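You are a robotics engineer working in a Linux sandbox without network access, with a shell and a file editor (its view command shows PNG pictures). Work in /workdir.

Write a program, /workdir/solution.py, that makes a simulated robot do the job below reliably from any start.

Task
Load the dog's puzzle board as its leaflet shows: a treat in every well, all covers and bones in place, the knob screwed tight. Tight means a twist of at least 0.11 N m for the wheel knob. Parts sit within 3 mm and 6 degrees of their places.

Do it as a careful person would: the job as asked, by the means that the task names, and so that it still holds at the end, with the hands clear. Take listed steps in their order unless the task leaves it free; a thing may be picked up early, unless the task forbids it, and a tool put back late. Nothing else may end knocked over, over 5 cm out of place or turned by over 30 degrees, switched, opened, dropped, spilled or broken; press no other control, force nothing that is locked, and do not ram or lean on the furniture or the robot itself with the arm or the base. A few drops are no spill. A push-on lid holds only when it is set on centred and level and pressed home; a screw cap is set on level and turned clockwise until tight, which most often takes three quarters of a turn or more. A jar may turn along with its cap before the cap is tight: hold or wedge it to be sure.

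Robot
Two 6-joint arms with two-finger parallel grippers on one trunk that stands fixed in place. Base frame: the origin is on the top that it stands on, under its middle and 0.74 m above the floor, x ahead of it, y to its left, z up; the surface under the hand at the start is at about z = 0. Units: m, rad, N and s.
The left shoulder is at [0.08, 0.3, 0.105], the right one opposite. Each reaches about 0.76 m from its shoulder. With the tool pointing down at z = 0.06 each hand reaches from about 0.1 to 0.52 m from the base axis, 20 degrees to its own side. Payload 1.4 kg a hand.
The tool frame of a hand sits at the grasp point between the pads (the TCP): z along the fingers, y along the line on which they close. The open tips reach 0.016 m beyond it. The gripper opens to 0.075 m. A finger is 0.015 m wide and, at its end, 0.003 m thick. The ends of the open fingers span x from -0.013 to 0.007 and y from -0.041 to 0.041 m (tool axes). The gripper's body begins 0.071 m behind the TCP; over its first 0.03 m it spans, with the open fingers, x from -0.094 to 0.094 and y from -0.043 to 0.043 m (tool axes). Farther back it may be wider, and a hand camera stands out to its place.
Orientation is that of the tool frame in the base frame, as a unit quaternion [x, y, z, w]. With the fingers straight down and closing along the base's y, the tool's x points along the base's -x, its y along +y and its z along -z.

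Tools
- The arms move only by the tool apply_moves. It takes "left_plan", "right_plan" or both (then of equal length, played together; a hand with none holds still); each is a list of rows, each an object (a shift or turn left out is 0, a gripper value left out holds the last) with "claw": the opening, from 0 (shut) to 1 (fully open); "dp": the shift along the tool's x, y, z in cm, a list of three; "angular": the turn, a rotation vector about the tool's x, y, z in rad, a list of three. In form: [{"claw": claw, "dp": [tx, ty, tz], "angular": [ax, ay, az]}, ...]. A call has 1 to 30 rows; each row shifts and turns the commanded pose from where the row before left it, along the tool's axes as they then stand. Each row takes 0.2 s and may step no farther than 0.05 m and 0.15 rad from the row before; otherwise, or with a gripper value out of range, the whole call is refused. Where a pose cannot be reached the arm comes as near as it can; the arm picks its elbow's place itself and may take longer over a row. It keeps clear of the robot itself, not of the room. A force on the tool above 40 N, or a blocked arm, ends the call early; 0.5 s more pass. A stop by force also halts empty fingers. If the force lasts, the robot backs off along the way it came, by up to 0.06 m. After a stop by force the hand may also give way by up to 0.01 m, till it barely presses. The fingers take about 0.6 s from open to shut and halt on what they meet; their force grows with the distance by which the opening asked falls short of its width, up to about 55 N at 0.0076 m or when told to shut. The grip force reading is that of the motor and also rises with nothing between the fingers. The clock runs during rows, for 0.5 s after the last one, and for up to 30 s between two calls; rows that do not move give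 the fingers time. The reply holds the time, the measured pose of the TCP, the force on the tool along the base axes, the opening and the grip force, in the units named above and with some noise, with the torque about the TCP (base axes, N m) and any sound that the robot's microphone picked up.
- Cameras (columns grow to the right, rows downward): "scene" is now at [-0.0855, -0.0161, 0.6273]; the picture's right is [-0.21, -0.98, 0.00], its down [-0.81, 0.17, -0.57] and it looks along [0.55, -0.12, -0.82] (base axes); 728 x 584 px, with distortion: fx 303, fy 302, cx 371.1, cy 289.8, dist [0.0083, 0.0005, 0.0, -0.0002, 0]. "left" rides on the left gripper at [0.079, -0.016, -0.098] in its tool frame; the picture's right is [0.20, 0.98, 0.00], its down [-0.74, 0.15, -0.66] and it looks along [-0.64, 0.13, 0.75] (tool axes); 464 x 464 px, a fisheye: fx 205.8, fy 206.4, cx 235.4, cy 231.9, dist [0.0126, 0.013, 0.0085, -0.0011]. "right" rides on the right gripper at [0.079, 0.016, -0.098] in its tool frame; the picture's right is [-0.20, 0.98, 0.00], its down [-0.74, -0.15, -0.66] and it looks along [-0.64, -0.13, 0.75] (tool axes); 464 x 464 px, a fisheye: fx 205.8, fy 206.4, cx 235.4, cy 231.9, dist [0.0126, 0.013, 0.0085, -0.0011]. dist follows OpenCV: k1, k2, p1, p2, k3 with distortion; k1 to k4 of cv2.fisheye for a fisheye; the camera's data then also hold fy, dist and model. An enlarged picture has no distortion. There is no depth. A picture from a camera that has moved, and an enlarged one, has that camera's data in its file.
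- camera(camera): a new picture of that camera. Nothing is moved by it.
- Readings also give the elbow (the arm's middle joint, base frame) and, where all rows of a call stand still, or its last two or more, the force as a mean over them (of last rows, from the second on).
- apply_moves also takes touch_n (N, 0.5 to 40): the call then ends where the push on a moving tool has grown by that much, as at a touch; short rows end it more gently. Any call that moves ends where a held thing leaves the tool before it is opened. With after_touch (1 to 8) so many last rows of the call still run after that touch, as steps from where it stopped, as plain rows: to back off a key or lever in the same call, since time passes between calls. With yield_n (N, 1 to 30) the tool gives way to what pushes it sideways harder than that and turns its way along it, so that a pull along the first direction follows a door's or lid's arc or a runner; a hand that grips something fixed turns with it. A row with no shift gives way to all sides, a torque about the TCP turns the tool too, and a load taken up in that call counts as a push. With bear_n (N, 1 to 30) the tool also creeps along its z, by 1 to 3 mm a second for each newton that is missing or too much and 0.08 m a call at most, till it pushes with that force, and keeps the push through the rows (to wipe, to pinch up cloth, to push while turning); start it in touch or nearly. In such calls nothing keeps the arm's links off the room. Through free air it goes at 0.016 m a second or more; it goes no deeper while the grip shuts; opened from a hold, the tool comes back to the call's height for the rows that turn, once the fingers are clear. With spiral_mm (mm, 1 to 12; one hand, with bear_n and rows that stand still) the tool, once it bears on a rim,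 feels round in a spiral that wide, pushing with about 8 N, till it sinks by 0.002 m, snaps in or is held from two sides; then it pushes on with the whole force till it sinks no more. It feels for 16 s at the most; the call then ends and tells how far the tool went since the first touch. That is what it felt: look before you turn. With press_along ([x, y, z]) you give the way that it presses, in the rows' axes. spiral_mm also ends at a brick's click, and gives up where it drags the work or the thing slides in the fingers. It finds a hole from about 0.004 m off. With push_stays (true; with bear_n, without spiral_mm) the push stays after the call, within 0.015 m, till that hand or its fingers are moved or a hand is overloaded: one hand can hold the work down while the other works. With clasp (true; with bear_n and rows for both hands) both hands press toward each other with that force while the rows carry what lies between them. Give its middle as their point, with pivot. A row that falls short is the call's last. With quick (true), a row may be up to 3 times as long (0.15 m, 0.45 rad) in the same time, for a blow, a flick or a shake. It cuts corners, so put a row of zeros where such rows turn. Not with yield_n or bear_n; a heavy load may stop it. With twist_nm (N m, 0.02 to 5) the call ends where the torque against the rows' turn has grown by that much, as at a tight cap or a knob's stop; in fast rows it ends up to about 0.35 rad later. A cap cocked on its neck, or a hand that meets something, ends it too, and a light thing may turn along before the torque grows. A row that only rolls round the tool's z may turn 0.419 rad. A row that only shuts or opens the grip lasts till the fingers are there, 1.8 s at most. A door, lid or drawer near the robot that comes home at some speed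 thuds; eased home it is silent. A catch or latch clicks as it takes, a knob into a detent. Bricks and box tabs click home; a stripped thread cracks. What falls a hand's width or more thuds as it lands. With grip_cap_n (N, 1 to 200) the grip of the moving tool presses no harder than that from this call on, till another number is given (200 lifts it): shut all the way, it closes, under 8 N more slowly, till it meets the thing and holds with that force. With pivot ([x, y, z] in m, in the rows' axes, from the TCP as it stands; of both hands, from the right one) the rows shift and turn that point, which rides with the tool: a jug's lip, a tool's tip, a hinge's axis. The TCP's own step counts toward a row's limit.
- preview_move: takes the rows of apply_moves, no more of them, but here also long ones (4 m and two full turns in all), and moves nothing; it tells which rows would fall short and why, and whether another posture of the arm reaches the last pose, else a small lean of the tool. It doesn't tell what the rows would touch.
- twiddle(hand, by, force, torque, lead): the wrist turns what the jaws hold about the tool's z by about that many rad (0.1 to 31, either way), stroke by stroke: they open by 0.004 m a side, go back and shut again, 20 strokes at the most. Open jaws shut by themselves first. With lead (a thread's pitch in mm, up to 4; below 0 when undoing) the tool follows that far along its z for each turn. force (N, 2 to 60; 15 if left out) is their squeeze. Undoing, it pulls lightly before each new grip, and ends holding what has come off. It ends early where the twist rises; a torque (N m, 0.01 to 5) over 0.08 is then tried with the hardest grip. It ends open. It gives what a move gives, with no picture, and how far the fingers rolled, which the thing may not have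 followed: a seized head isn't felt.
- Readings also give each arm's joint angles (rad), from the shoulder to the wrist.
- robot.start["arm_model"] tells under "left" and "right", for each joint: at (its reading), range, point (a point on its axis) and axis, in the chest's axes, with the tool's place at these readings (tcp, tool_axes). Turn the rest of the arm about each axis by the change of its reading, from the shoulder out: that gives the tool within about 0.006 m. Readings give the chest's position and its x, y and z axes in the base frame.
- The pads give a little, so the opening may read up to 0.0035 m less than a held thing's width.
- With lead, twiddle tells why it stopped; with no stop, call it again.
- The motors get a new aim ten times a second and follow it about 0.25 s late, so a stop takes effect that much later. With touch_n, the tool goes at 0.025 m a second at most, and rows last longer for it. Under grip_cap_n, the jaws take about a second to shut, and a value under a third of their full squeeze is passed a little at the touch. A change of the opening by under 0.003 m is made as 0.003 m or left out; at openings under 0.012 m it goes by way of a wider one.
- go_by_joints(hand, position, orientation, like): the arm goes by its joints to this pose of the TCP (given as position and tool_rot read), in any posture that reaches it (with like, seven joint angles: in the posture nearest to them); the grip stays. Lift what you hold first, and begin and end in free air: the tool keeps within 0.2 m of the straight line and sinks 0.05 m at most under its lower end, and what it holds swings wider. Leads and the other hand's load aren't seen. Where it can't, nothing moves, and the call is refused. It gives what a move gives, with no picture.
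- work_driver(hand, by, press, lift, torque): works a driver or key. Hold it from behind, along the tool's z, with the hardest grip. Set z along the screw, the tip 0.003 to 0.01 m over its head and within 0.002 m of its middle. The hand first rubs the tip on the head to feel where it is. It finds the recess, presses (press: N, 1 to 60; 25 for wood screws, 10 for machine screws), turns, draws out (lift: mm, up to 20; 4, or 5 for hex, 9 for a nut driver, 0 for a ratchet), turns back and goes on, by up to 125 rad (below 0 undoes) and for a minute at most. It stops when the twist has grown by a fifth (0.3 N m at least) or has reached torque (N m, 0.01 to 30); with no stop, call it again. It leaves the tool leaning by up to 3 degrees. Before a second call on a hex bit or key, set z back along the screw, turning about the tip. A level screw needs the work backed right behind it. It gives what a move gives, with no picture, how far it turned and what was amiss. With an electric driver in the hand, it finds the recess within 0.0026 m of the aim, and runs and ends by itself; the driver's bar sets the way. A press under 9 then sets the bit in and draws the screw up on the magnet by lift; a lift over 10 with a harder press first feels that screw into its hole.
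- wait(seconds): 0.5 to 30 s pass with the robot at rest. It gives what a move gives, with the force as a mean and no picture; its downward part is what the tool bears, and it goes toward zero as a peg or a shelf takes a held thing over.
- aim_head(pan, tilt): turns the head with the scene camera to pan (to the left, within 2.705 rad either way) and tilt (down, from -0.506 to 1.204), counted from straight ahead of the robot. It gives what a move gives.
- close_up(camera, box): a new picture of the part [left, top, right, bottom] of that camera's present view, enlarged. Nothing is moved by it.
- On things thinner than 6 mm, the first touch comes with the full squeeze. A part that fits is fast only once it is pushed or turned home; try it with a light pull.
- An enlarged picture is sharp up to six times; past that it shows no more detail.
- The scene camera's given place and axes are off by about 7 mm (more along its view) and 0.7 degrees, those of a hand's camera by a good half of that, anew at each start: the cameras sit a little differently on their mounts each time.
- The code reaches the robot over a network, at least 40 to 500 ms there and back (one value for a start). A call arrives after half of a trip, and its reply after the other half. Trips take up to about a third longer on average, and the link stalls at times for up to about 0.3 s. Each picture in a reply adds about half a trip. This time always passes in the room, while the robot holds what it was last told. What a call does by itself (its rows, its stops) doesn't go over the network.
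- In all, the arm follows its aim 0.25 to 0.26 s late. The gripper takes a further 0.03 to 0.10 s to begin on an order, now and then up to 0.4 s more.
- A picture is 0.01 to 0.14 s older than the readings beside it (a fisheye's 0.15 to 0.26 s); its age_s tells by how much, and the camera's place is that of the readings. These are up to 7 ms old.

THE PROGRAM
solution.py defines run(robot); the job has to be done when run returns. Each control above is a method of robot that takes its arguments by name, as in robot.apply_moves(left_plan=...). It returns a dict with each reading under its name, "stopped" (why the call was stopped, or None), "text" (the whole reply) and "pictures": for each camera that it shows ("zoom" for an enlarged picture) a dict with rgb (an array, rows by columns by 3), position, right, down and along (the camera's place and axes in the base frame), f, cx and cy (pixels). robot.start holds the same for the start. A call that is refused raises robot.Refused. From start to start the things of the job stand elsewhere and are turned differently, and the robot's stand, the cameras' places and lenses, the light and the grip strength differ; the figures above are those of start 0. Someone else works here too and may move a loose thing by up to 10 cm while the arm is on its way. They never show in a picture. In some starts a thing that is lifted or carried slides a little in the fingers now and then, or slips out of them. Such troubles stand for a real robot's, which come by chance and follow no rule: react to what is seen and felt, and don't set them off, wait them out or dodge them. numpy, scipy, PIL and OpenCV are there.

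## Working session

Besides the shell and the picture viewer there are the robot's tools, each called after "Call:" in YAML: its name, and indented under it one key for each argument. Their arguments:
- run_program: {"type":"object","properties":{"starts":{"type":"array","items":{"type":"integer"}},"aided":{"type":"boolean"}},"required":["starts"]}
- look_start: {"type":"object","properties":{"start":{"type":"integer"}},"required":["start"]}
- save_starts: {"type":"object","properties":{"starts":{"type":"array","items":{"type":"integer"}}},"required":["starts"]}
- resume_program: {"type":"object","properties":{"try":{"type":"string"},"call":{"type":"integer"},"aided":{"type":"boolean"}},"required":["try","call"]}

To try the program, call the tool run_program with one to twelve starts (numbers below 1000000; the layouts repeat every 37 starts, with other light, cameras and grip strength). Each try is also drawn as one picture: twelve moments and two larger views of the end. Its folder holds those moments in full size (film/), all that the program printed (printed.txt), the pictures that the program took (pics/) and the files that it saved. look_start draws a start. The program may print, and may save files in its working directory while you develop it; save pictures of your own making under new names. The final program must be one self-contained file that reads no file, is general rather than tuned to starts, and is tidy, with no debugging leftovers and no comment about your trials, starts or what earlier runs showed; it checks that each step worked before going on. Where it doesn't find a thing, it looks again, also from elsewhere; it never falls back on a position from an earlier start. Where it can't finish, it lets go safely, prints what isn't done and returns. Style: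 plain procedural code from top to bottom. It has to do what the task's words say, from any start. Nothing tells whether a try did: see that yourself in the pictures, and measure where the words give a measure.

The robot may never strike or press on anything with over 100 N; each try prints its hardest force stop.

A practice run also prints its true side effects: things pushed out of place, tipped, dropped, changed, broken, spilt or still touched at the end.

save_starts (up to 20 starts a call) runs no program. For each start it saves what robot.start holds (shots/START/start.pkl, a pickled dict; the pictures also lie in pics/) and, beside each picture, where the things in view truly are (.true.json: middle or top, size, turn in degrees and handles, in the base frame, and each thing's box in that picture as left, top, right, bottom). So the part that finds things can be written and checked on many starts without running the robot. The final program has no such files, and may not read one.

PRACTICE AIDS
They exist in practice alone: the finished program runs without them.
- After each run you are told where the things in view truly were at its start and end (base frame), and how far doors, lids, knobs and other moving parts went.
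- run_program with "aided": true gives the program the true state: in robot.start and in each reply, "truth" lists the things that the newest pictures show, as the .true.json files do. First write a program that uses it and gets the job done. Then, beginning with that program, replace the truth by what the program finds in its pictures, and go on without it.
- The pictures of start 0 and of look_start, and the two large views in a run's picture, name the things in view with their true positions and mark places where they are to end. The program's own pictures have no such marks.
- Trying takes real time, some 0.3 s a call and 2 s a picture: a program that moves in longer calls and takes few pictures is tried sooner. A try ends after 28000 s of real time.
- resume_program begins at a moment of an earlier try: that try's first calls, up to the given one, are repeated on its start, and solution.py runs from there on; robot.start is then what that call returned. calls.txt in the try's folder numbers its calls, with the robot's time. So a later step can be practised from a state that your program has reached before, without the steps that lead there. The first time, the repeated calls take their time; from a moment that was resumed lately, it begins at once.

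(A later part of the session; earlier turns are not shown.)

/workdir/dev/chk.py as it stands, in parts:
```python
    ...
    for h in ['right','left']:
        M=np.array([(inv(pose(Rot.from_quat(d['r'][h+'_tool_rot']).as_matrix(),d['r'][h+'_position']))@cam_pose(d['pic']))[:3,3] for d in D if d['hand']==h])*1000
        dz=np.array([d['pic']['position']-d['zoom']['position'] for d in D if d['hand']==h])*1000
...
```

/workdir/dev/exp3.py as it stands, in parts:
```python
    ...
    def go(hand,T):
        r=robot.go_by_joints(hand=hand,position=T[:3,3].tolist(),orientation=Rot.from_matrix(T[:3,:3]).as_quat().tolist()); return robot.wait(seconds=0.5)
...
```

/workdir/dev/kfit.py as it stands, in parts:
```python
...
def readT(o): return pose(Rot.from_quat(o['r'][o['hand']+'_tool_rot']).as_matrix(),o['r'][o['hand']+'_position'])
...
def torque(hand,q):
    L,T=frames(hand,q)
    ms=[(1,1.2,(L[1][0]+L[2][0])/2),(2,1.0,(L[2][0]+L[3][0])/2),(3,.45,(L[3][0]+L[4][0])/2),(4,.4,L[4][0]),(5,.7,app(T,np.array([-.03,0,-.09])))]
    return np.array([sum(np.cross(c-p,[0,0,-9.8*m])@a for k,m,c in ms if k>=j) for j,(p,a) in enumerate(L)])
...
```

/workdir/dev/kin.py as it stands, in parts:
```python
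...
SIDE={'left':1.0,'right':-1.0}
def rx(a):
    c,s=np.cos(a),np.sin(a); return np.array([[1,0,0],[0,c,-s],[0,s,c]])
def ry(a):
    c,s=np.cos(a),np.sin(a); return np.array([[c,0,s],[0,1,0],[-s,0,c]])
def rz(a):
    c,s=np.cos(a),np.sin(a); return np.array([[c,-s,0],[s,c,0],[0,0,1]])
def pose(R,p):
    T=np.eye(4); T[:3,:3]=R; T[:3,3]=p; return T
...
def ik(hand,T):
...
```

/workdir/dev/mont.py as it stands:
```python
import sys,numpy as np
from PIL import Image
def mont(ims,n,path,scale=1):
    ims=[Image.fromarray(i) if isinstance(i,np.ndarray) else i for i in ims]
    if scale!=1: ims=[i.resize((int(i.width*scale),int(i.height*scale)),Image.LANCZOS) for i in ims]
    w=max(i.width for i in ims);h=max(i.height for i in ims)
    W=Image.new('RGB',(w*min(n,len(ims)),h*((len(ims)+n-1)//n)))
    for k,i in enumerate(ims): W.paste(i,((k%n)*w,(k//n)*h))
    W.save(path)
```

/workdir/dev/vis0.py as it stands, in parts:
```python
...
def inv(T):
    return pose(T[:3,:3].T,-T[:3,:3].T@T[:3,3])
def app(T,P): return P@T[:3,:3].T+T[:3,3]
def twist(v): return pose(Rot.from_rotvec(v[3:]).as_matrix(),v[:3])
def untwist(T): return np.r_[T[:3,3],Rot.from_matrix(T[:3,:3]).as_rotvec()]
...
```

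```bash
cd /workdir; cat > dev/kfit2.py <<'E'
import pickle
from vis0 import *
from scipy.optimize import least_squares
src=open('dev/kfit.py').read().split('for s in [0,1,8]')[0]; exec(src)
def fk2(hand,q,g):
    R=rx(g[0])@ry(g[1])@rz(q[0]); p=np.array([0.06,0.3*SIDE[hand],0.105])+R@[0.02,0,0]
    R=R@rx(g[2])@ry(q[1]); p=p+R@[0,0,0.264+g[3]]
    R=R@rx(g[4])@ry(q[2]); p=p+R@[-0.06,0,0.245+g[5]]
    R=R@ry(q[3]); p=p+R@[0,0,0.074]
    R=R@rx(q[4])@ry(g[6])@rz(q[5]); p=p+R@[0.044,0,0.1663]
    return pose(R,p)
for src in['cam','tcp']:
 for mode in ['base','geo','back','sin']:
  out=[]
  for s in [0,1,8]:
    for hand in['right','left']:
        O=[o for o in obs if o['s']==s and o['hand']==hand and o['good']]
        M=np.mean([inv(readT(o))@o['C'] for o in O],0); u,_,vt=np.linalg.svd(M[:3,:3]); M[:3,:3]=u@vt
        Q=[ik(hand,o['C']@inv(M) if src=='cam' else readT(o)) for o in O]; TQ=[torque(hand,q) for q in Q]
        SG=[np.sign(q-p) for q,p in zip(Q,[Q[0]]+Q[:-1])]
        def res(x,prior=True):
            r=[]
            for o,q,tq,sg in zip(O,Q,TQ,SG):
                qq=q+x[:6]+x[18:24]*tq+(mode=='back')*x[24:30]*sg+(mode=='sin')*(x[24:30]*np.sin(2*q)+x[30:36]*np.cos(2*q))
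                F=fk2(hand,qq,x[24:31]*(mode=='geo')); Bm=F@twist(x[6:12])@M@o['T']; B=o['B']@twist(x[12:18]); e=untwist(inv(B)@Bm)
                r+=list((app(inv(Bm),F[:3,3])-app(inv(B),F[:3,3]))*1000)+list(np.degrees(e[3:]))
            r=np.array(r)
            if not prior: return r.reshape(-1,6)
            return np.r_[r/np.tile([.7,.7,.7,.15,.15,.15],len(O)),x[:6]/.05,x[6:9]/.005,x[9:12]/.01,x[12:15]/.002,x[15:17]/.0002,x[17]/.005,x[18:24]/.01,x[24:]/.01]
        x=least_squares(res,np.zeros(36),loss='soft_l1').x; r=res(x,False); out.append(np.median(abs(r),0)*1.48)
        if src=='tcp' and mode in('geo','base'): print('   ',s,hand,x[24:31]*1000,np.degrees(x[19:23]),x[6:9]*1000)
  print(src,mode,np.mean(out,0))
E
timeout 500 python3 dev/kfit2.py
```

```text
cam base [0.49 0.48 0.9  0.1  0.14 0.13]
cam geo [0.43 0.38 0.22 0.06 0.06 0.09]
cam back [0.44 0.42 0.85 0.1  0.14 0.11]
cam sin [0.44 0.45 0.84 0.09 0.13 0.11]
    0 right [0. 0. 0. 0. 0. 0. 0.] [0.05 0.17 0.5  0.62] [-2.7   4.68  1.9 ]
    0 left [0. 0. 0. 0. 0. 0. 0.] [-0.   -0.19  0.8   0.35] [-0.79  1.25 -3.9 ]
    1 right [0. 0. 0. 0. 0. 0. 0.] [0.06 0.18 0.77 0.65] [ 6.77  4.72 -2.45]
    1 left [0. 0. 0. 0. 0. 0. 0.] [0.01 0.09 0.72 0.15] [ 1.27  1.42 -6.05]
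    8 right [0. 0. 0. 0. 0. 0. 0.] [0.07 0.23 0.25 0.52] [-4.76 -5.37 -2.57]
    8 left [0. 0. 0. 0. 0. 0. 0.] [0.01 0.02 1.18 0.61] [ 0.73 -0.9   3.18]
tcp base [0.47 0.5  0.87 0.11 0.14 0.13]
    0 right [-4.82 -7.43 -5.57 -0.49  1.5  -0.03  0.36] [0.03 0.12 0.51 0.57] [-2.71  4.53  2.22]
    0 left [  1.86 -22.65  -0.24   0.29   1.94   2.01  -4.65] [0.01 0.03 0.71 0.91] [-0.64  1.57 -2.87]
    1 right [ -3.9  -12.18  -2.75  -0.43   2.1    0.85   0.13] [0.03 0.07 0.81 0.82] [ 6.86  4.51 -1.93]
    1 left [  2.32 -16.77  -1.26   0.67   1.57   2.    -4.2 ] [0.01 0.17 0.76 0.62] [ 1.52  1.64 -4.81]
    8 right [ -0.93 -10.02  -2.58  -0.13   3.15   0.5   -3.04] [0.04 0.04 0.42 0.69] [-4.69 -5.62 -1.5 ]
    8 left [  5.13 -14.41  -5.7   -0.21   2.22   0.73   1.39] [0.01 0.09 1.07 0.79] [ 0.74 -0.62  2.98]
tcp geo [0.43 0.36 0.22 0.07 0.09 0.1 ]
tcp back [0.43 0.45 0.84 0.1  0.16 0.12]
tcp sin [0.42 0.49 0.78 0.09 0.14 0.11]
```

```bash
cd /workdir; mkdir -p src; cat > src/a_base.py <<'E'
"""Loads the dog's puzzle board in the leaflet's order: treats, wheel, knob, cups, sliders, bones.

The head camera finds the board and the parts. Each arm learns the error of its own readings
by looking at the board. Every part is measured with the hand camera before it is gripped,
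again in the fingers above its place, and once more after it has been let go.

Poses are 4 x 4 matrices, lengths are in m. The board's frame lies in the middle of its top,
x from the wheel to the sliders, y the way the sliders are pushed. A part's frame lies in the
middle of its underside.
"""
import cv2
import numpy as np
from scipy import ndimage
from scipy.optimize import least_squares
from scipy.spatial.transform import Rotation
import os, pickle, time  #DBG

MM = 0.001
DEG = np.pi / 180
HANDS = ('left', 'right')
SIDE = {'left': 1.0, 'right': -1.0}

# The board.
BOARD_HALF = np.array([165, 85]) * MM
BOARD_TOP = 32 * MM
POST = np.array([-92, 0]) * MM
POST_TOP = 35 * MM
RECESS = 7 * MM
WHEEL_WELLS = [POST + 38 * MM * np.array([np.cos(a), np.sin(a)]) for a in (90 * DEG, 210 * DEG, 330 * DEG)]
SEATS = [np.array([8, y]) * MM for y in (42, -42)]
TRACKS = [68 * MM, 126 * MM]
SLIDER_WELLS = [np.array([x, 26 * MM]) for x in TRACKS]
TRACK_MOUTH = -27 * MM
TRAY_FLOOR = 4 * MM

# The parts. radius and height bound a part; width is what the fingers hold, tip is how far above
# its underside their ends then lie; period is the turn that leaves it the same (0: round).
PARTS = {
    'treat': dict(count=7, radius=11 * MM, height=12 * MM, width=21.5 * MM, tip=5.5 * MM, force=6, period=0),
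    'wheel': dict(count=1, radius=62 * MM, height=22 * MM, width=25 * MM, tip=9 * MM, force=25, period=2 * np.pi),
    'knob': dict(count=1, radius=16 * MM, height=21 * MM, width=31.5 * MM, tip=5 * MM, force=20, period=0),
    'cup': dict(count=2, radius=22 * MM, height=41 * MM, width=38 * MM, tip=22 * MM, force=10, period=0),
    'slider': dict(count=2, radius=30 * MM, height=27 * MM, width=16 * MM, tip=15 * MM, force=20, period=np.pi),
    'bone': dict(count=2, radius=29 * MM, height=22 * MM, width=51 * MM, tip=11 * MM, force=20, period=np.pi),
}

# The arms.
JOINT_LOW = np.array([-2.5, -1.535, 0.55, -1.535, -1.535, -2.059])
JOINT_HIGH = np.array([2.5, 2.059, 3.054, 1.535, 1.535, 2.059])
PARKED = np.array([0.0, -0.5, 1.6, 1.1, 0.0, 0.0])
WRIST_TO_TCP = np.array([44, 0, 166.3]) * MM
FINGER_END = 16 * MM
FULL_OPENING = 75 * MM


def log(*words):  #DBG
    with open('log.txt', 'a') as f:  #DBG
        print(*[np.round(w, 2) if isinstance(w, (np.ndarray, float)) else w for w in words], file=f)  #DBG


# ---------------------------------------------------------------- geometry

def rx(a):
    c, s = np.cos(a), np.sin(a)
    return np.array([[1, 0, 0], [0, c, -s], [0, s, c]])


def ry(a):
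    c, s = np.cos(a), np.sin(a)
    return np.array([[c, 0, s], [0, 1, 0], [-s, 0, c]])


def rz(a):
    c, s = np.cos(a), np.sin(a)
    return np.array([[c, -s, 0], [s, c, 0], [0, 0, 1]])


def pose(rotation, position):
    T = np.eye(4)
    T[:3, :3] = rotation
    T[:3, 3] = position
    return T


def shift(x, y, z):
    return pose(np.eye(3), [x, y, z])


def upright(xy, z, yaw=0.0):
    return pose(rz(yaw), [xy[0], xy[1], z])


def inv(T):
    return pose(T[:3, :3].T, -T[:3, :3].T @ T[:3, 3])


def apply(T, points):
    return points @ T[:3, :3].T + T[:3, 3]


def twist(v):
    """The pose of a shift v[:3] and a rotation vector v[3:]."""
    return pose(cv2.Rodrigues(np.array(v[3:], float))[0], v[:3])


def untwist(T):
    return np.r_[T[:3, 3], Rotation.from_matrix(T[:3, :3]).as_rotvec()]


def yaw_of(T):
    return np.arctan2(T[1, 0] - T[0, 1], T[0, 0] + T[1, 1])


def lean_of(T):
    return np.arccos(np.clip(T[2, 2], -1, 1))


def wrap(angle, period=2 * np.pi):
    return (angle + period / 2) % period - period / 2 if period else 0.0


def apart(A, B):
    """The level distance between two poses."""
    return float(np.hypot(*(A[:2, 3] - B[:2, 3])))


def ramp(value, zero, one):
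    return np.clip((value - zero) / (one - zero), 0, 1)


def ring(radius, z=0.0, centre=(0.0, 0.0), count=48):
    a = np.arange(count) * 2 * np.pi / count
    return np.c_[centre[0] + radius * np.cos(a), centre[1] + radius * np.sin(a), np.full(count, z)]


def box(x, y, z):
    return np.array([[a, b, c] for a in x for b in y for c in z], float)


# ---------------------------------------------------------------- arm model

def links(hand, q, flaws=np.zeros(7)):
    """The joints as (point, axis) and the tool's pose. flaws: small tilts and link length errors."""
    foot = np.array([0.06, 0.3 * SIDE[hand], 0.105])
    R = rx(flaws[0]) @ ry(flaws[1]) @ rz(q[0])
    p = foot + R @ [0.02, 0, 0]
    joints = [(foot, R[:, 2]), (p, R[:, 1])]
    R = R @ rx(flaws[2]) @ ry(q[1])
    p = p + R @ [0, 0, 0.264 + flaws[3]]
    joints.append((p, R[:, 1]))
    R = R @ rx(flaws[4]) @ ry(q[2])
    p = p + R @ [-0.06, 0, 0.245 + flaws[5]]
    joints.append((p, R[:, 1]))
    R = R @ ry(q[3])
    p = p + R @ [0, 0, 0.074]
    joints.append((p, R[:, 0]))
    R = R @ rx(q[4]) @ ry(flaws[6]) @ rz(q[5])
    joints.append((p, R[:, 2]))
    return joints, pose(R, p + R @ WRIST_TO_TCP)


def forward(hand, q):
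    return links(hand, q)[1]


def backward(hand, T):
    """The joint angles of a tool pose, elbow up; a pose out of reach gives a straight elbow."""
    wrist = T[:3, 3] - T[:3, :3] @ WRIST_TO_TCP - [0.06, 0.3 * SIDE[hand], 0.105]
    swing = np.arctan2(wrist[1], wrist[0])
    R = rz(-swing) @ T[:3, :3]
    pitch = np.arctan2(R[0, 2], R[2, 2]) % (2 * np.pi)
    r = np.hypot(wrist[0], wrist[1]) - 0.02 - 0.074 * np.sin(pitch)
    z = wrist[2] - 0.074 * np.cos(pitch)
    upper, fore = 0.264, np.hypot(0.06, 0.245)
    bend = np.arccos(np.clip((r * r + z * z - upper ** 2 - fore ** 2) / (2 * upper * fore), -1, 1))
    shoulder = np.arctan2(r, z) - np.arctan2(fore * np.sin(bend), upper + fore * np.cos(bend))
    elbow = bend + np.arctan2(0.06, 0.245)
    return np.array([swing, shoulder, elbow, pitch - shoulder - elbow,
                     -np.arcsin(np.clip(R[1, 2], -1, 1)), np.arctan2(R[1, 0], R[1, 1])])


def joint_room(q):
    """How far the tightest joint is from its end."""
    return float(np.minimum(q - JOINT_LOW, JOINT_HIGH - q).min())


# An arm's errors: 6 joint offsets, 4 joint compliances, 7 flaws, 6 for the camera's mount.
ERRORS_MEAN = np.r_[np.zeros(6), np.array([0.02, 0.09, 0.7, 0.7]) * DEG, 0, -0.012, np.zeros(11)]
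ERRORS_SPREAD = np.r_[np.array([1.5, 1.0, 1.0, 3, 3, 3]) * DEG, np.array([0.03, 0.06, 0.25, 0.2]) * DEG,
                      0.005, 0.007, 0.004, 0.001, 0.003, 0.0015, 0.003, [0.005] * 3, [0.5 * DEG] * 3]


def loads(hand, q):
    """The torque of the arm's weight on the four joints that bend under it."""
    joints, tool = links(hand, q)
    p = [point for point, _ in joints]
    masses = np.array([1.2, 1.0, 0.85, 0.7])
    centres = np.array([(p[1] + p[2]) / 2, (p[2] + p[3]) / 2, 0.25 * p[3] + 0.75 * p[4],
                        apply(tool, np.array([-0.03, 0, -0.09]))])
    torques = []
    for k, (point, axis) in enumerate(joints[1:5]):
        arm = masses[k:] @ (centres[k:] - point)
        torques.append(9.8 * (arm[0] * axis[1] - arm[1] * axis[0]))
    return np.array(torques)


def true_tool(hand, errors, q, load=None):
    """Where the tool truly is when the joints read q."""
    bent = q + errors[:6]
    bent[1:5] += errors[6:10] * (loads(hand, q) if load is None else load)
    return links(hand, bent, errors[10:17])[1]


def mount(hand, errors):
    """The hand camera's pose in the tool's frame."""
    s = SIDE[hand]
    along, right = np.array([-0.6427, 0.1336 * s, 0.7544]), np.array([0.2029 * s, 0.9792, 0])
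    axes = Rotation.from_matrix(np.c_[right, np.cross(along, right), along]).as_matrix()
    return pose(axes, [0.0785, -0.016 * s, -0.098]) @ twist(errors[17:])


def joints_for(S, hand, T, rounds=3):
    """The joint readings at which the tool truly has the pose T."""
    errors = S['errors'][hand]
    wanted = backward(hand, T)
    q = wanted - errors[:6]
    for _ in range(rounds):
        if q[2] < JOINT_LOW[2] - 0.15:
            break
        q = q + wanted - backward(hand, true_tool(hand, errors, q))
    return q


E
cat > src/b_vision.py <<'E'
# ---------------------------------------------------------------- pictures

def develop(raw, gains, camera_pose):
    """A picture with its colour cast taken out, its hue and saturation, and its camera's pose."""
    pic = {key: raw[key] for key in ('f', 'fy', 'cx', 'cy', 'dist', 'model') if key in raw}
    if 'dist' not in raw:
        pic['cx'], pic['cy'] = raw['cx'] + 0.5, raw['cy'] + 0.5
    rgb = raw['rgb'].astype(np.float32) * np.float32(gains)
    soft = cv2.GaussianBlur(rgb, (0, 0), 1.0) + 1
    red, green, blue = np.moveaxis(soft, 2, 0)
    value = soft.max(2)
    pic.update(rgb=cv2.GaussianBlur(rgb, (0, 0), 0.6), soft=soft, value=value, pose=camera_pose,
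               hue=(green - blue) / np.maximum(red - blue, 2), sat=1 - soft.min(2) / value,
               warm=(red > green) & (red > blue))
    pic['finger'] = ((pic['sat'] < 0.33) & (value < 85)) | (value < 22)
    pic['raw'] = raw  #DBG
    pic['gains'] = gains  #DBG
    return pic


def given_pose(raw):
    axes = Rotation.from_matrix(np.c_[raw['right'], raw['down'], raw['along']]).as_matrix()
    return pose(axes, raw['position'])


def project(pic, points):
    """The pixels of points that are given in the camera's frame."""
    x, y, z = points[..., 0], points[..., 1], points[..., 2]
    if pic.get('model') == 'fisheye':
        r = np.hypot(x, y) + 1e-12
        angle = np.arctan2(r, z)
        scale = angle * np.polyval([*pic['dist'][::-1], 1], angle * angle) / r
    else:
        scale = 1 / np.maximum(z, 1e-3)
        if 'dist' in pic:
            r2 = np.minimum((x * x + y * y) * scale * scale, 9)
            scale = scale * (1 + r2 * (pic['dist'][0] + r2 * pic['dist'][1]))
    return np.stack([pic['f'] * x * scale + pic['cx'], pic.get('fy', pic['f']) * y * scale + pic['cy']], -1)


def pixels(pic, points):
    """The pixels of points that are given in the base frame."""
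    return project(pic, apply(inv(pic['pose']), points))


def in_view(pic, uv, margin=3):
    rows, columns = pic['value'].shape
    u, v = uv[..., 0], uv[..., 1]
    seen = (u > margin) & (u < columns - 1 - margin) & (v > margin) & (v < rows - 1 - margin)
    if pic.get('model') == 'fisheye':
        seen &= np.hypot(u - columns / 2, v - rows / 2) < columns / 2 - 5 - margin
    return seen


def sample(image, uv):
    flat = uv.reshape(uv.shape[0], -1, 2).astype(np.float32)
    values = cv2.remap(np.asarray(image, np.float32), flat[..., 0], flat[..., 1], cv2.INTER_LINEAR,
                       borderMode=cv2.BORDER_REPLICATE)
    return values.reshape(uv.shape[:-1] + image.shape[2:])


def colour(pic, kind):
    """How much each pixel has the colour of a kind of thing, from 0 to 1."""
    if kind not in pic:
        red, green, blue = np.moveaxis(pic['soft'], 2, 0)
        hue, sat, warm, value = pic['hue'], pic['sat'], pic['warm'], pic['value']
        if kind == 'wheel':
            match = ramp(green / np.maximum(red, blue), 1.02, 1.25) * ramp(value, 15, 25)
        elif kind == 'slider':
            match = ramp(blue / red, 1.15, 1.6) * ramp(blue / green, 1.05, 1.25)
        elif kind == 'knob':
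            match = warm * ramp(hue, 0.2, 0.12) * ramp(sat, 0.35, 0.48)
        elif kind == 'cup':
            match = warm * ramp(hue, 0.2, 0.27) * ramp(sat, 0.64, 0.74) * ramp(value, 50, 75)
        elif kind == 'treat':
            match = warm * ramp(hue, 0.1, 0.17) * ramp(hue, 0.38, 0.31) * ramp(sat, 0.35, 0.48) * ramp(sat, 0.9, 0.82)
        elif kind == 'bone':
            match = ramp(sat, 0.36, 0.2) * ramp(value, 70, 100)
        elif kind == 'board':
            match = warm * ramp(hue, 0.45, 0.52) * ramp(sat, 0.2, 0.3) * ramp(value, 60, 90)
        else:
            match = warm * ramp(hue, 0.2, 0.27) * ramp(hue, 0.85, 0.75) * ramp(sat, 0.2, 0.3)
        pic[kind] = match.astype(np.float32)
    return pic[kind]


def cast_gains(raw):
    """The gains that give the wooden top, which fills most of the picture, its known colour."""
    rgb = cv2.GaussianBlur(raw['rgb'].astype(np.float32), (0, 0), 2).reshape(-1, 3) + 1
    ratios = rgb[:, 1:] / rgb[:, :1]
    wood = (rgb[:, 0] > 70) & (ratios[:, 0] > 0.5) & (ratios[:, 0] < 0.8) & (ratios[:, 1] > 0.28) & (ratios[:, 1] < 0.63)
    wood &= (ratios[:, 0] - ratios[:, 1]) / (1.001 - ratios[:, 1]) < 0.53
    if wood.sum() < 2000:
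        return np.ones(3)
    return np.r_[1, np.array([0.655, 0.435]) / np.median(ratios[wood], 0)]


# ---------------------------------------------------------------- edge fitting

def slope_of(pic, T, points, normals):
    """The pixels of the points and how they move along their normals with each twist of T."""
    uv = project(pic, apply(T, points))
    steps = np.concatenate([np.broadcast_to(np.eye(3)[:, None], (3, len(points), 3)),
                            np.cross(np.eye(3)[:, None], points[None])])
    moved = project(pic, apply(T, points + 1e-5 * steps))
    return uv, ((moved - uv) * normals).sum(2).T / 1e-5


def across(uv, normals, reach):
    """Sampling places on short lines across an edge, half a pixel apart, and their offsets."""
    offsets = np.arange(-reach - 3, reach + 3.01, 0.5)
    along = np.c_[normals[:, 1], -normals[:, 0]]
    return offsets, (uv[:, None, None] + offsets[None, :, None, None] * normals[:, None, None]
                     + np.array([-1.2, 0, 1.2])[None, None, :, None] * along[:, None, None])


def strongest(offsets, contrast, weight, reach, least):
    """On each line the offset of the best contrast peak, and whether there is one."""
    middle = offsets[5:-5]
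    peak = (contrast >= np.roll(contrast, 1, 1)) & (contrast >= np.roll(contrast, -1, 1))
    score = contrast * weight * peak * np.exp(-0.35 * (middle / reach) ** 2)
    k = score[:, 1:-1].argmax(1) + 1
    i = np.arange(len(k))
    a, b, c = contrast[i, k - 1], contrast[i, k], contrast[i, k + 1]
    fine = np.clip(0.5 * (a - c) / np.minimum(a - 2 * b + c, -1e-6), -1, 1)
    return middle[k] + 0.5 * fine, score[i, k] > least


def align(pics, edges, T, prior, spread, pivot, reaches):
    """Moves the pose T (thing in camera) until the thing's edges lie on those of the pictures.

    The thing is believed to be at prior, within spread along and about the axes of pivot.
    Gives the pose, the number of edge points that fit, and the number that should show."""
    fitting = wanted = 0
    for reach in reaches:
        found = [(pic, *edges(pic, T, reach)) for pic in pics]
        wanted = sum(item[4] for item in found)
        found = [item for item in found if len(item[1])]
        fitting = 0
        for _ in range(3 if found else 0):
            rows, gaps = [], []
            for pic, points, seen, normals, _ in found:
                uv, J = slope_of(pic, T @ pivot, apply(inv(pivot), points), normals)
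                rows.append(J)
                gaps.append(((seen - uv) * normals).sum(1))
            J, gap = np.vstack(rows), np.concatenate(gaps)
            weight = 1 / (1 + (gap / max(0.25 * reach, 0.5)) ** 2) / max(0.7, 0.3 * reach) ** 2
            drift = untwist(inv(prior @ pivot) @ T @ pivot)
            step = np.linalg.solve(J.T @ (J * weight[:, None]) + np.diag(spread ** -2.0),
                                   J.T @ (weight * gap) - drift / spread ** 2)
            T = T @ pivot @ twist(step) @ inv(pivot)
            fitting = int((abs(gap) < max(0.5 * reach, 0.8)).sum())
    return T, fitting, wanted


# ---------------------------------------------------------------- the board in a picture

def board_model():
    """Points on the board's edges, the level directions to their brighter sides, and their sorts."""
    points, normals, sorts = [], [], []

    def circle(centre, z, radius, count, sort):
        points.extend(ring(radius * MM, z, centre, count))
        normals.extend(ring(1, count=count))
        sorts.extend([sort] * count)

    def line(a, b, z, normal, count, sort='top'):
        t = np.linspace(0.07, 0.93, count)[:, None]
        points.extend(np.c_[np.array(a) * (1 - t) + np.array(b) * t, np.full(count, z)] * MM)
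        normals.extend([(*normal, 0)] * count)
        sorts.extend([sort] * count)

    for s in (-1, 1):
        line((-180, 85 * s), (180, 85 * s), 0, (0, -s), 70)
        line((165 * s, -92), (165 * s, 92), 0, (-s, 0), 36)
    for well in WHEEL_WELLS:
        circle(well, 0, 15, 32, 'top')
    for seat in SEATS:
        circle(seat, 0, 22.8, 48, 'top')
        circle(seat, -RECESS, 15, 32, 'seat')
    for well in SLIDER_WELLS:
        x = well[0] / MM
        circle(well, -RECESS, 15, 32, 'track')
        line((x - 21, -54.1), (x + 21, -54.1), 0, (0, -1), 14)
        line((x - 13, 50), (x + 13, 50), 0, (0, 1), 8)
        for s in (-1, 1):
            line((x + 21.1 * s, -54), (x + 21.1 * s, -4), 0, (s, 0), 16)
            line((x + 15.8 * s, 0), (x + 15.8 * s, 56), 3.4, (-s, 0), 12, 'rail')
            line((x + 26.2 * s, 0), (x + 26.2 * s, 56), 3.4, (s, 0), 12, 'rail')
            line((x + 17 * s, -0.2), (x + 25 * s, -0.2), 3.4, (0, -1), 3, 'rail')
            line((x + 17 * s, 56.1), (x + 25 * s, 56.1), 3.4, (0, 1), 3, 'rail')
    return np.array(points), np.array(normals, float), np.array(sorts)


BOARD_POINTS, BOARD_NORMALS, BOARD_SORTS = board_model()


def board_outline(pic, T):
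    """The board's edge points that its own shape does not hide, with their pixels and normals."""
    sight = inv(T)[:3, 3] - BOARD_POINTS
    crossing = BOARD_POINTS + sight * ((2 * MM - BOARD_POINTS[:, 2]) / sight[:, 2])[:, None]
    hidden = (BOARD_SORTS == 'rail') & ((sight * BOARD_NORMALS).sum(1) > 0)
    hidden |= (BOARD_SORTS == 'seat') & (np.hypot(crossing[:, 0] - SEATS[0][0], abs(crossing[:, 1]) - SEATS[0][1]) > 22 * MM)
    hidden |= (BOARD_SORTS == 'track') & (abs(crossing[:, 0, None] - TRACKS).min(1) > 14 * MM)
    uv = project(pic, apply(T, BOARD_POINTS))
    shown = ~hidden & (apply(T, BOARD_POINTS)[:, 2] > 0.02) & in_view(pic, uv)
    points, outward, uv = BOARD_POINTS[shown], BOARD_NORMALS[shown], uv[shown]
    along = project(pic, apply(T, points + 1e-4 * np.cross(outward, [0, 0, 1]))) - uv
    normals = np.c_[along[:, 1], -along[:, 0]] / (np.hypot(*along.T)[:, None] + 1e-12)
    normals *= np.sign(((project(pic, apply(T, points + 1e-4 * outward)) - uv) * normals).sum(1))[:, None]
    return points, uv, normals


def board_edges(pic, T, reach):
    """Looks for the board's edges within reach pixels of where the pose T puts them."""
    points, uv, normals = board_outline(pic, T)
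    if len(points):
        bare = sample(colour(pic, 'wood') * pic.get('uncovered', 1), uv[:, None])[:, 0] > 0.5
        points, uv, normals = points[bare], uv[bare], normals[bare]
    if not len(points):
        return points, uv, normals, 0
    offsets, places = across(uv, normals, reach)
    light = sample(pic['rgb'], places).mean(2) @ np.float32([0.3, 0.7, 0])
    wood = sample(colour(pic, 'wood'), places[:, :, 1])
    rise = light[:, 7:-3] - light[:, 3:-7]
    weight = wood[:, 10:] * wood[:, :-10] / (light[:, 7:-3] + light[:, 3:-7] + 10)
    offset, good = strongest(offsets, rise, weight, reach, 0.028)
    seen = uv + (offset + 0.2)[:, None] * normals
    return points[good], seen[good], normals[good], len(points)


def board_guesses(pic, T, turn, step):
    """The few best poses of the board among those that differ from T by a turn of the camera."""
    points, _, normals = board_outline(pic, T)
    if len(points) < 30:
        return []
    light = cv2.GaussianBlur(np.log(pic['rgb'] @ np.float32([0.3, 0.7, 0]) + 10), (0, 0), 2.2)
    wood = cv2.erode(colour(pic, 'wood') * pic.get('uncovered', 1), np.ones((7, 7)))
    slopes = np.dstack([cv2.Sobel(light, cv2.CV_32F, 1, 0) * wood, cv2.Sobel(light, cv2.CV_32F, 0, 1) * wood])
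    angles = np.arange(-turn, turn + 1e-6, step)
    turns = box(angles, angles, angles[::2])
    turned = np.einsum('kij,nj->kni', Rotation.from_rotvec(turns).as_matrix(), apply(T, points[::2]))
    scores = np.clip((sample(slopes, project(pic, turned)) * normals[::2]).sum(2), -0.3, 0.3).sum(1)
    best = []
    for k in np.argsort(-scores)[:60]:
        if all(np.linalg.norm(turns[k] - other) > 2.5 * step for other in best):
            best.append(turns[k])
    return [twist(np.r_[0, 0, 0, t]) @ T for t in best[:4]]


def from_above(pic, image, z, cell, xs=(0.0, 0.75), ys=(-0.8, 0.8)):
    """An image laid on the level plane at height z, 0 where out of view, and the cells' places."""
    x, y = np.meshgrid(np.arange(*xs, cell), np.arange(*ys, cell), indexing='ij')
    uv = pixels(pic, np.dstack([x, y, np.full(x.shape, z)]))
    return sample(image, uv) * in_view(pic, uv, 1), np.dstack([x, y])


def spot_board(pic):
    """Where the pale board lies in the head camera's picture; its two ends are not told apart."""
    cell = 5 * MM
    evidence = 2 * colour(pic, 'board') - colour(pic, 'wood')
    top, places = from_above(pic, evidence, BOARD_TOP, cell)
    grid = np.dstack(np.meshgrid(*[np.arange(-42, 43) * cell] * 2, indexing='ij'))
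    best = (-np.inf, None)
    for yaw in np.arange(0, 180, 3) * DEG:
        beyond = (abs(grid @ rz(yaw)[:2, :2]) - BOARD_HALF).max(2)
        kernel = np.float32((beyond < 0) - 1.0 * ((beyond > 0) & (beyond < 0.02)))
        score = cv2.filter2D(top, -1, kernel, borderType=cv2.BORDER_CONSTANT)
        k = np.unravel_index(score.argmax(), score.shape)
        if score[k] > best[0]:
            best = (score[k], upright(places[k], BOARD_TOP, yaw))
    return best[1]


# ---------------------------------------------------------------- parts in a picture

def turned_solid(*profile, centre=(0, 0)):
    return np.vstack([ring(r * MM, z * MM, np.array(centre) * MM) for r, z in profile])


# Each part as a union of convex solids.
SOLIDS = {
    'treat': [turned_solid((10.6, 0), (10.6, 12))],
    'wheel': [turned_solid((62, 0), (62, 5))],
    'knob': [turned_solid((15.7, 0), (15.7, 15), (13, 21))],
    'cup': [turned_solid((22, 0), (22, 7), (17, 36), (12.5, 41))],
    'slider': [box((-20, 20), (-23, 23), (0, 5.5)) * MM, turned_solid((8, 5), (8, 24), (6.5, 27))],
    'bone': [turned_solid((10, 0), (10, 20.8), (8.8, 22), centre=(x, y)) for x in (-9.5, 9.5) for y in (-15.5, 15.5)]
    + [box((-9, 9), (-15, 15), (0, 22)) * MM],
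}
WHEEL_HOLE = [ring(14.5 * MM, z, (0, -38 * MM)) for z in (0, 5 * MM)]


def flatten(T, points):
    seen = apply(T, points)
    return seen[:, :2] / np.maximum(seen[:, 2:], 0.01)


def within(corners, spots, margin):
    """Which spots lie inside a convex polygon whose corners run as those of cv2.convexHull do."""
    sides = np.roll(corners, -1, 0) - corners
    sides /= np.hypot(*sides.T)[:, None] + 1e-12
    toward = spots[:, None] - corners[None]
    return (sides[:, 0] * toward[..., 1] - sides[:, 1] * toward[..., 0]).min(1) > margin


def part_outline(pic, kind, T):
    """Points on a part's silhouette at the pose T, their pixels and their outward normals."""
    def hull(solid):
        return solid[cv2.convexHull(np.float32(flatten(T, solid)), returnPoints=False)[:, 0]]

    def walk(corners):
        closed = np.vstack([corners, corners[:1]])
        lengths = np.r_[0, np.cumsum(np.hypot(*np.diff(flatten(T, closed), axis=0).T))]
        at = np.arange(0, lengths[-1], PARTS[kind]['radius'] / 22 / np.linalg.norm(T[:3, 3]))
        k = np.searchsorted(lengths, at, 'right') - 1
        sides = closed[k + 1] - closed[k]
        return closed[k] + sides * ((at - lengths[k]) / (lengths[k + 1] - lengths[k]))[:, None], sides

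    hulls = [hull(solid) for solid in SOLIDS[kind]]
    pieces = []
    for corners in hulls:
        points, sides = walk(corners)
        for other in hulls:
            if other is not corners:
                keep = ~within(flatten(T, other), flatten(T, points), -0.002)
                points, sides = points[keep], sides[keep]
        pieces.append((points, sides))
    if kind == 'wheel':
        rims = [hull(rim) for rim in WHEEL_HOLE]
        for corners, other in (rims, rims[::-1]):
            points, sides = walk(corners)
            keep = within(flatten(T, other), flatten(T, points), 0)
            pieces.append((points[keep], -sides[keep]))
    points, sides = (np.vstack(part) for part in zip(*pieces))
    uv = project(pic, apply(T, points))
    along = project(pic, apply(T, points + 0.01 * sides)) - uv
    return points, uv, np.c_[along[:, 1], -along[:, 0]] / (np.hypot(*along.T)[:, None] + 1e-12)


def part_edges(pic, kind, T, reach):
    """Looks for a part's silhouette within reach pixels of where the pose T puts it."""
    points, uv, normals = part_outline(pic, kind, T)
    shown = in_view(pic, uv)
    if shown.any():
        shown &= sample(pic['finger'], uv[:, None] + np.array([-2, 0, 3])[:, None] * normals[:, None]).max(1) < 0.5
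    points, uv, normals = points[shown], uv[shown], normals[shown]
    if not len(points):
        return points, uv, normals, 0
    offsets, places = across(uv, normals, reach)
    rgb = sample(pic['rgb'], places).mean(2)
    contrast = np.linalg.norm(rgb[:, 7:-3] - rgb[:, 3:-7], axis=2)
    own = sample(colour(pic, kind), places[:, :, 1])
    finger = sample(pic['finger'], places[:, :, 1])
    if kind == 'bone':
        sat = sample(pic['sat'], places).mean(2)
        weight = ramp(sat[:, 10:] - sat[:, :-10], 0.02, 0.1) * ramp(sat[:, :-10], 0.5, 0.4) * ramp(sat[:, 10:], 0.3, 0.42)
    else:
        weight = np.maximum(own[:, :-10] - own[:, 10:], 0)
    weight = weight * (1 - finger[:, 10:]) * (1 - finger[:, :-10])
    offset, good = strongest(offsets, contrast, weight, reach, 2.5)
    return points[good], (uv + offset[:, None] * normals)[good], normals[good], len(points)


def fit_part(pic, kind, guesses, prior, spread, pivot=np.eye(4), slack=6 * MM):
    """A part's pose in the base frame and the share of its outline that fits.

    Of the guessed poses, each shifted in the picture by up to slack, the best is refined."""
    to_camera = inv(pic['pose'])
    per_m = pic['f'] / np.linalg.norm((to_camera @ prior)[:3, 3])
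    step = max(1.0, min(slack, PARTS[kind]['radius']) / 8 * per_m)
    steps = np.arange(-slack * per_m, slack * per_m + 1e-6, step)
    shifts = box(steps, steps, [0])[:, :2]
    own = cv2.GaussianBlur(colour(pic, kind), (0, 0), 0.6 * step)
    free = cv2.erode(np.float32(~pic['finger']), np.ones((5, 5)))
    best = (-np.inf, None)
    for guess in guesses:
        T = to_camera @ guess
        points, uv, normals = part_outline(pic, kind, T)
        inner, outer = (uv[None, ::2] + shifts[:, None] + side * 1.5 * step * normals[::2] for side in (-1, 1))
        scores = ((sample(own, inner) - sample(own, outer)) * sample(free, outer) * in_view(pic, outer)).mean(1)
        if scores.max() > best[0]:
            du, dv = shifts[scores.argmax()] / pic['f']
            turn = twist([0, 0, 0, -dv, du, 0])
            best = (scores.max(), pose(T[:3, :3], apply(turn, T[:3, 3])))
    reaches = [max(2.0, k * step) for k in (3, 2, 1.3)] + [2.0 + 0.15 * MM * per_m] * 2
    T, fitting, wanted = align([pic], lambda p, T, reach: part_edges(p, kind, T, reach), best[1],
                               to_camera @ prior, spread, pivot, reaches)
    whole = len(part_outline(pic, kind, T)[0])
    return pic['pose'] @ T, fitting / max(wanted, 0.4 * whole)


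def fit_standing(pic, kind, xy, z, slack=8 * MM, z_spread=1.5 * MM):
    """The pose of a part that stands upright near xy on a surface at height z, and how well it fits."""
    period = PARTS[kind]['period']
    guesses = [upright(xy, z, yaw) for yaw in np.arange(0, period or 0.1, 12 * DEG)]
    spread = np.array([0.03, 0.03, z_spread, 0.3 * DEG, 0.3 * DEG, 100 if period else 1e-3])
    if period:
        guesses = [fit_part(pic, kind, guesses, guesses[0], spread, slack=slack)[0]]
        slack = 2 * MM
    return fit_part(pic, kind, guesses, upright(xy, z, yaw_of(guesses[0])), spread, slack=slack)


def spot_parts(pic, kind, z, xs=(0.0, 0.75), ys=(-0.8, 0.8)):
    """Places of blobs with the colour and size of a part that stands at height z, the best first."""
    part = PARTS[kind]
    cell = max(2 * MM, part['radius'] / 10)
    level = z + part['height'] * {'wheel': 0.2, 'slider': 0.25, 'bone': 0.9}.get(kind, 0.5)
    top, places = from_above(pic, colour(pic, kind), level, cell, xs, ys)
    r = np.hypot(*np.meshgrid(*[np.arange(-21, 22) * cell / part['radius']] * 2))
    core, rim = r < 0.8, (r > 1.35) & (r < 1.9)
    score = cv2.filter2D(top, -1, np.float32(core / core.sum() - 1.3 * rim / rim.sum()))
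    score = cv2.GaussianBlur(score, (0, 0), 1.0)
    peaks = (score > 0.3) & (score == ndimage.maximum_filter(score, int(2.4 * part['radius'] / cell) | 1))
    return [places[peaks][k] for k in np.argsort(-score[peaks])]


E
cat > dev/shape.py <<'E'
import sys; sys.path.insert(0,'dev')
exec(open('src/a_base.py').read()+open('src/b_vision.py').read())
from mont import mont
np.set_printoptions(linewidth=200,suppress=True,precision=2)
def draw(pic,kind,P,reach=3):
    im=np.clip(pic['rgb'],0,255).astype(np.uint8).copy(); T=inv(pic['pose'])@P
    _,uv,n=part_outline(pic,kind,T); pts,seen,n,w=part_edges(pic,kind,T,reach)
    for u in uv: cv2.circle(im,tuple(int(round(x)) for x in u),0,(0,255,255),1)
    for u in seen: cv2.circle(im,tuple(int(round(x)) for x in u),0,(255,255,0),1)
    return im
if __name__=='__main__':
    D=pickle.load(open('runs/005_start0/data.pkl','rb')); ims=[]
    gains={d['hand']:cast_gains(d['pic']) for d in D['fing']}; print(gains)
    for d in D['data']:
        kind=d['t']['name'].split()[-1]; z=d['t']['foot_top_z'][0]
        full=develop(d['pic'],gains[d['hand']],given_pose(d['pic'])); c=d['t']['centre']
        sp=spot_parts(full,kind,z,(c[0]-.15,c[0]+.15),(c[1]-.15,c[1]+.15)); sp.sort(key=lambda p:np.hypot(*(p-c[:2])))
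        pic=develop(d['zoom'],gains[d['hand']],given_pose(d['pic'])); t=time.time()
        P,q=fit_standing(pic,kind,sp[0],z,z_spread=.02)
        print(kind,len(sp),(P[:3,3]-[*c[:2],z])*1000,round(yaw_of(P)/DEG),d['t']['yaw'],round(q,2),round(time.time()-t,2)); ims.append(draw(pic,kind,P))
    mont([ims[i] for i in [0,4,6,7,10,12,14,16,18,20]],5,'/tmp/a.png',.8)
E
python3 dev/shape.py
```

```text
{'right': array([1.  , 0.99, 0.98]), 'left': array([1.  , 1.03, 1.05])}
treat 14 [ 3.96 -4.86 -6.45] 0 -89.0 0.54 0.02
treat 17 [ 1.48 -6.26 -6.59] 0 -89.0 0.57 0.02
treat 12 [ 6.42 -0.5  -7.11] 0 -89.0 0.47 0.02
treat 13 [ 0.06 -2.92 -1.67] 0 -89.0 0.54 0.01
wheel 1 [-5.06 -6.2  -0.03] -98 -97.0 0.66 0.06
wheel 1 [ 0.51 -4.6   2.72] -97 -97.0 0.85 0.06
wheel 1 [-10.     2.12   3.23] -95 -97.0 0.82 0.06
cup 1 [-4.71 -7.45  5.1 ] 0 136.0 0.74 0.01
cup 2 [ 2.09 -5.97  5.28] 0 136.0 0.82 0.01
cup 2 [-9.37 -1.46  3.14] 0 136.0 0.8 0.01
slider 1 [-2.11 -8.88 -2.64] 114 112.0 0.88 0.04
slider 1 [ -6.24 -11.22   2.36] 114 112.0 0.96 0.04
slider 1 [ 1.41 -6.48  1.27] 114 112.0 0.71 0.04
slider 1 [-9.86 -0.79  1.86] 115 112.0 0.52 0.04
bone 1 [-4.11 -7.69  2.88] 142 -40.0 0.54 0.08
bone 2 [ -5.21 -10.62   5.12] 143 -40.0 0.59 0.08
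bone 2 [ 3.   -7.07  1.39] 142 -40.0 0.64 0.08
bone 2 [-9.54 -2.71  1.02] 143 -40.0 0.63 0.08
knob 1 [12.74 -9.45 -1.16] 0 -36.0 0.48 0.02
knob 1 [ 13.99 -14.47   7.85] 0 -36.0 0.52 0.01
knob 1 [13.67 -4.52  1.54] 0 -36.0 0.36 0.02
knob 1 [  6.08 -14.4   -1.34] 0 -36.0 0.41 0.02
```

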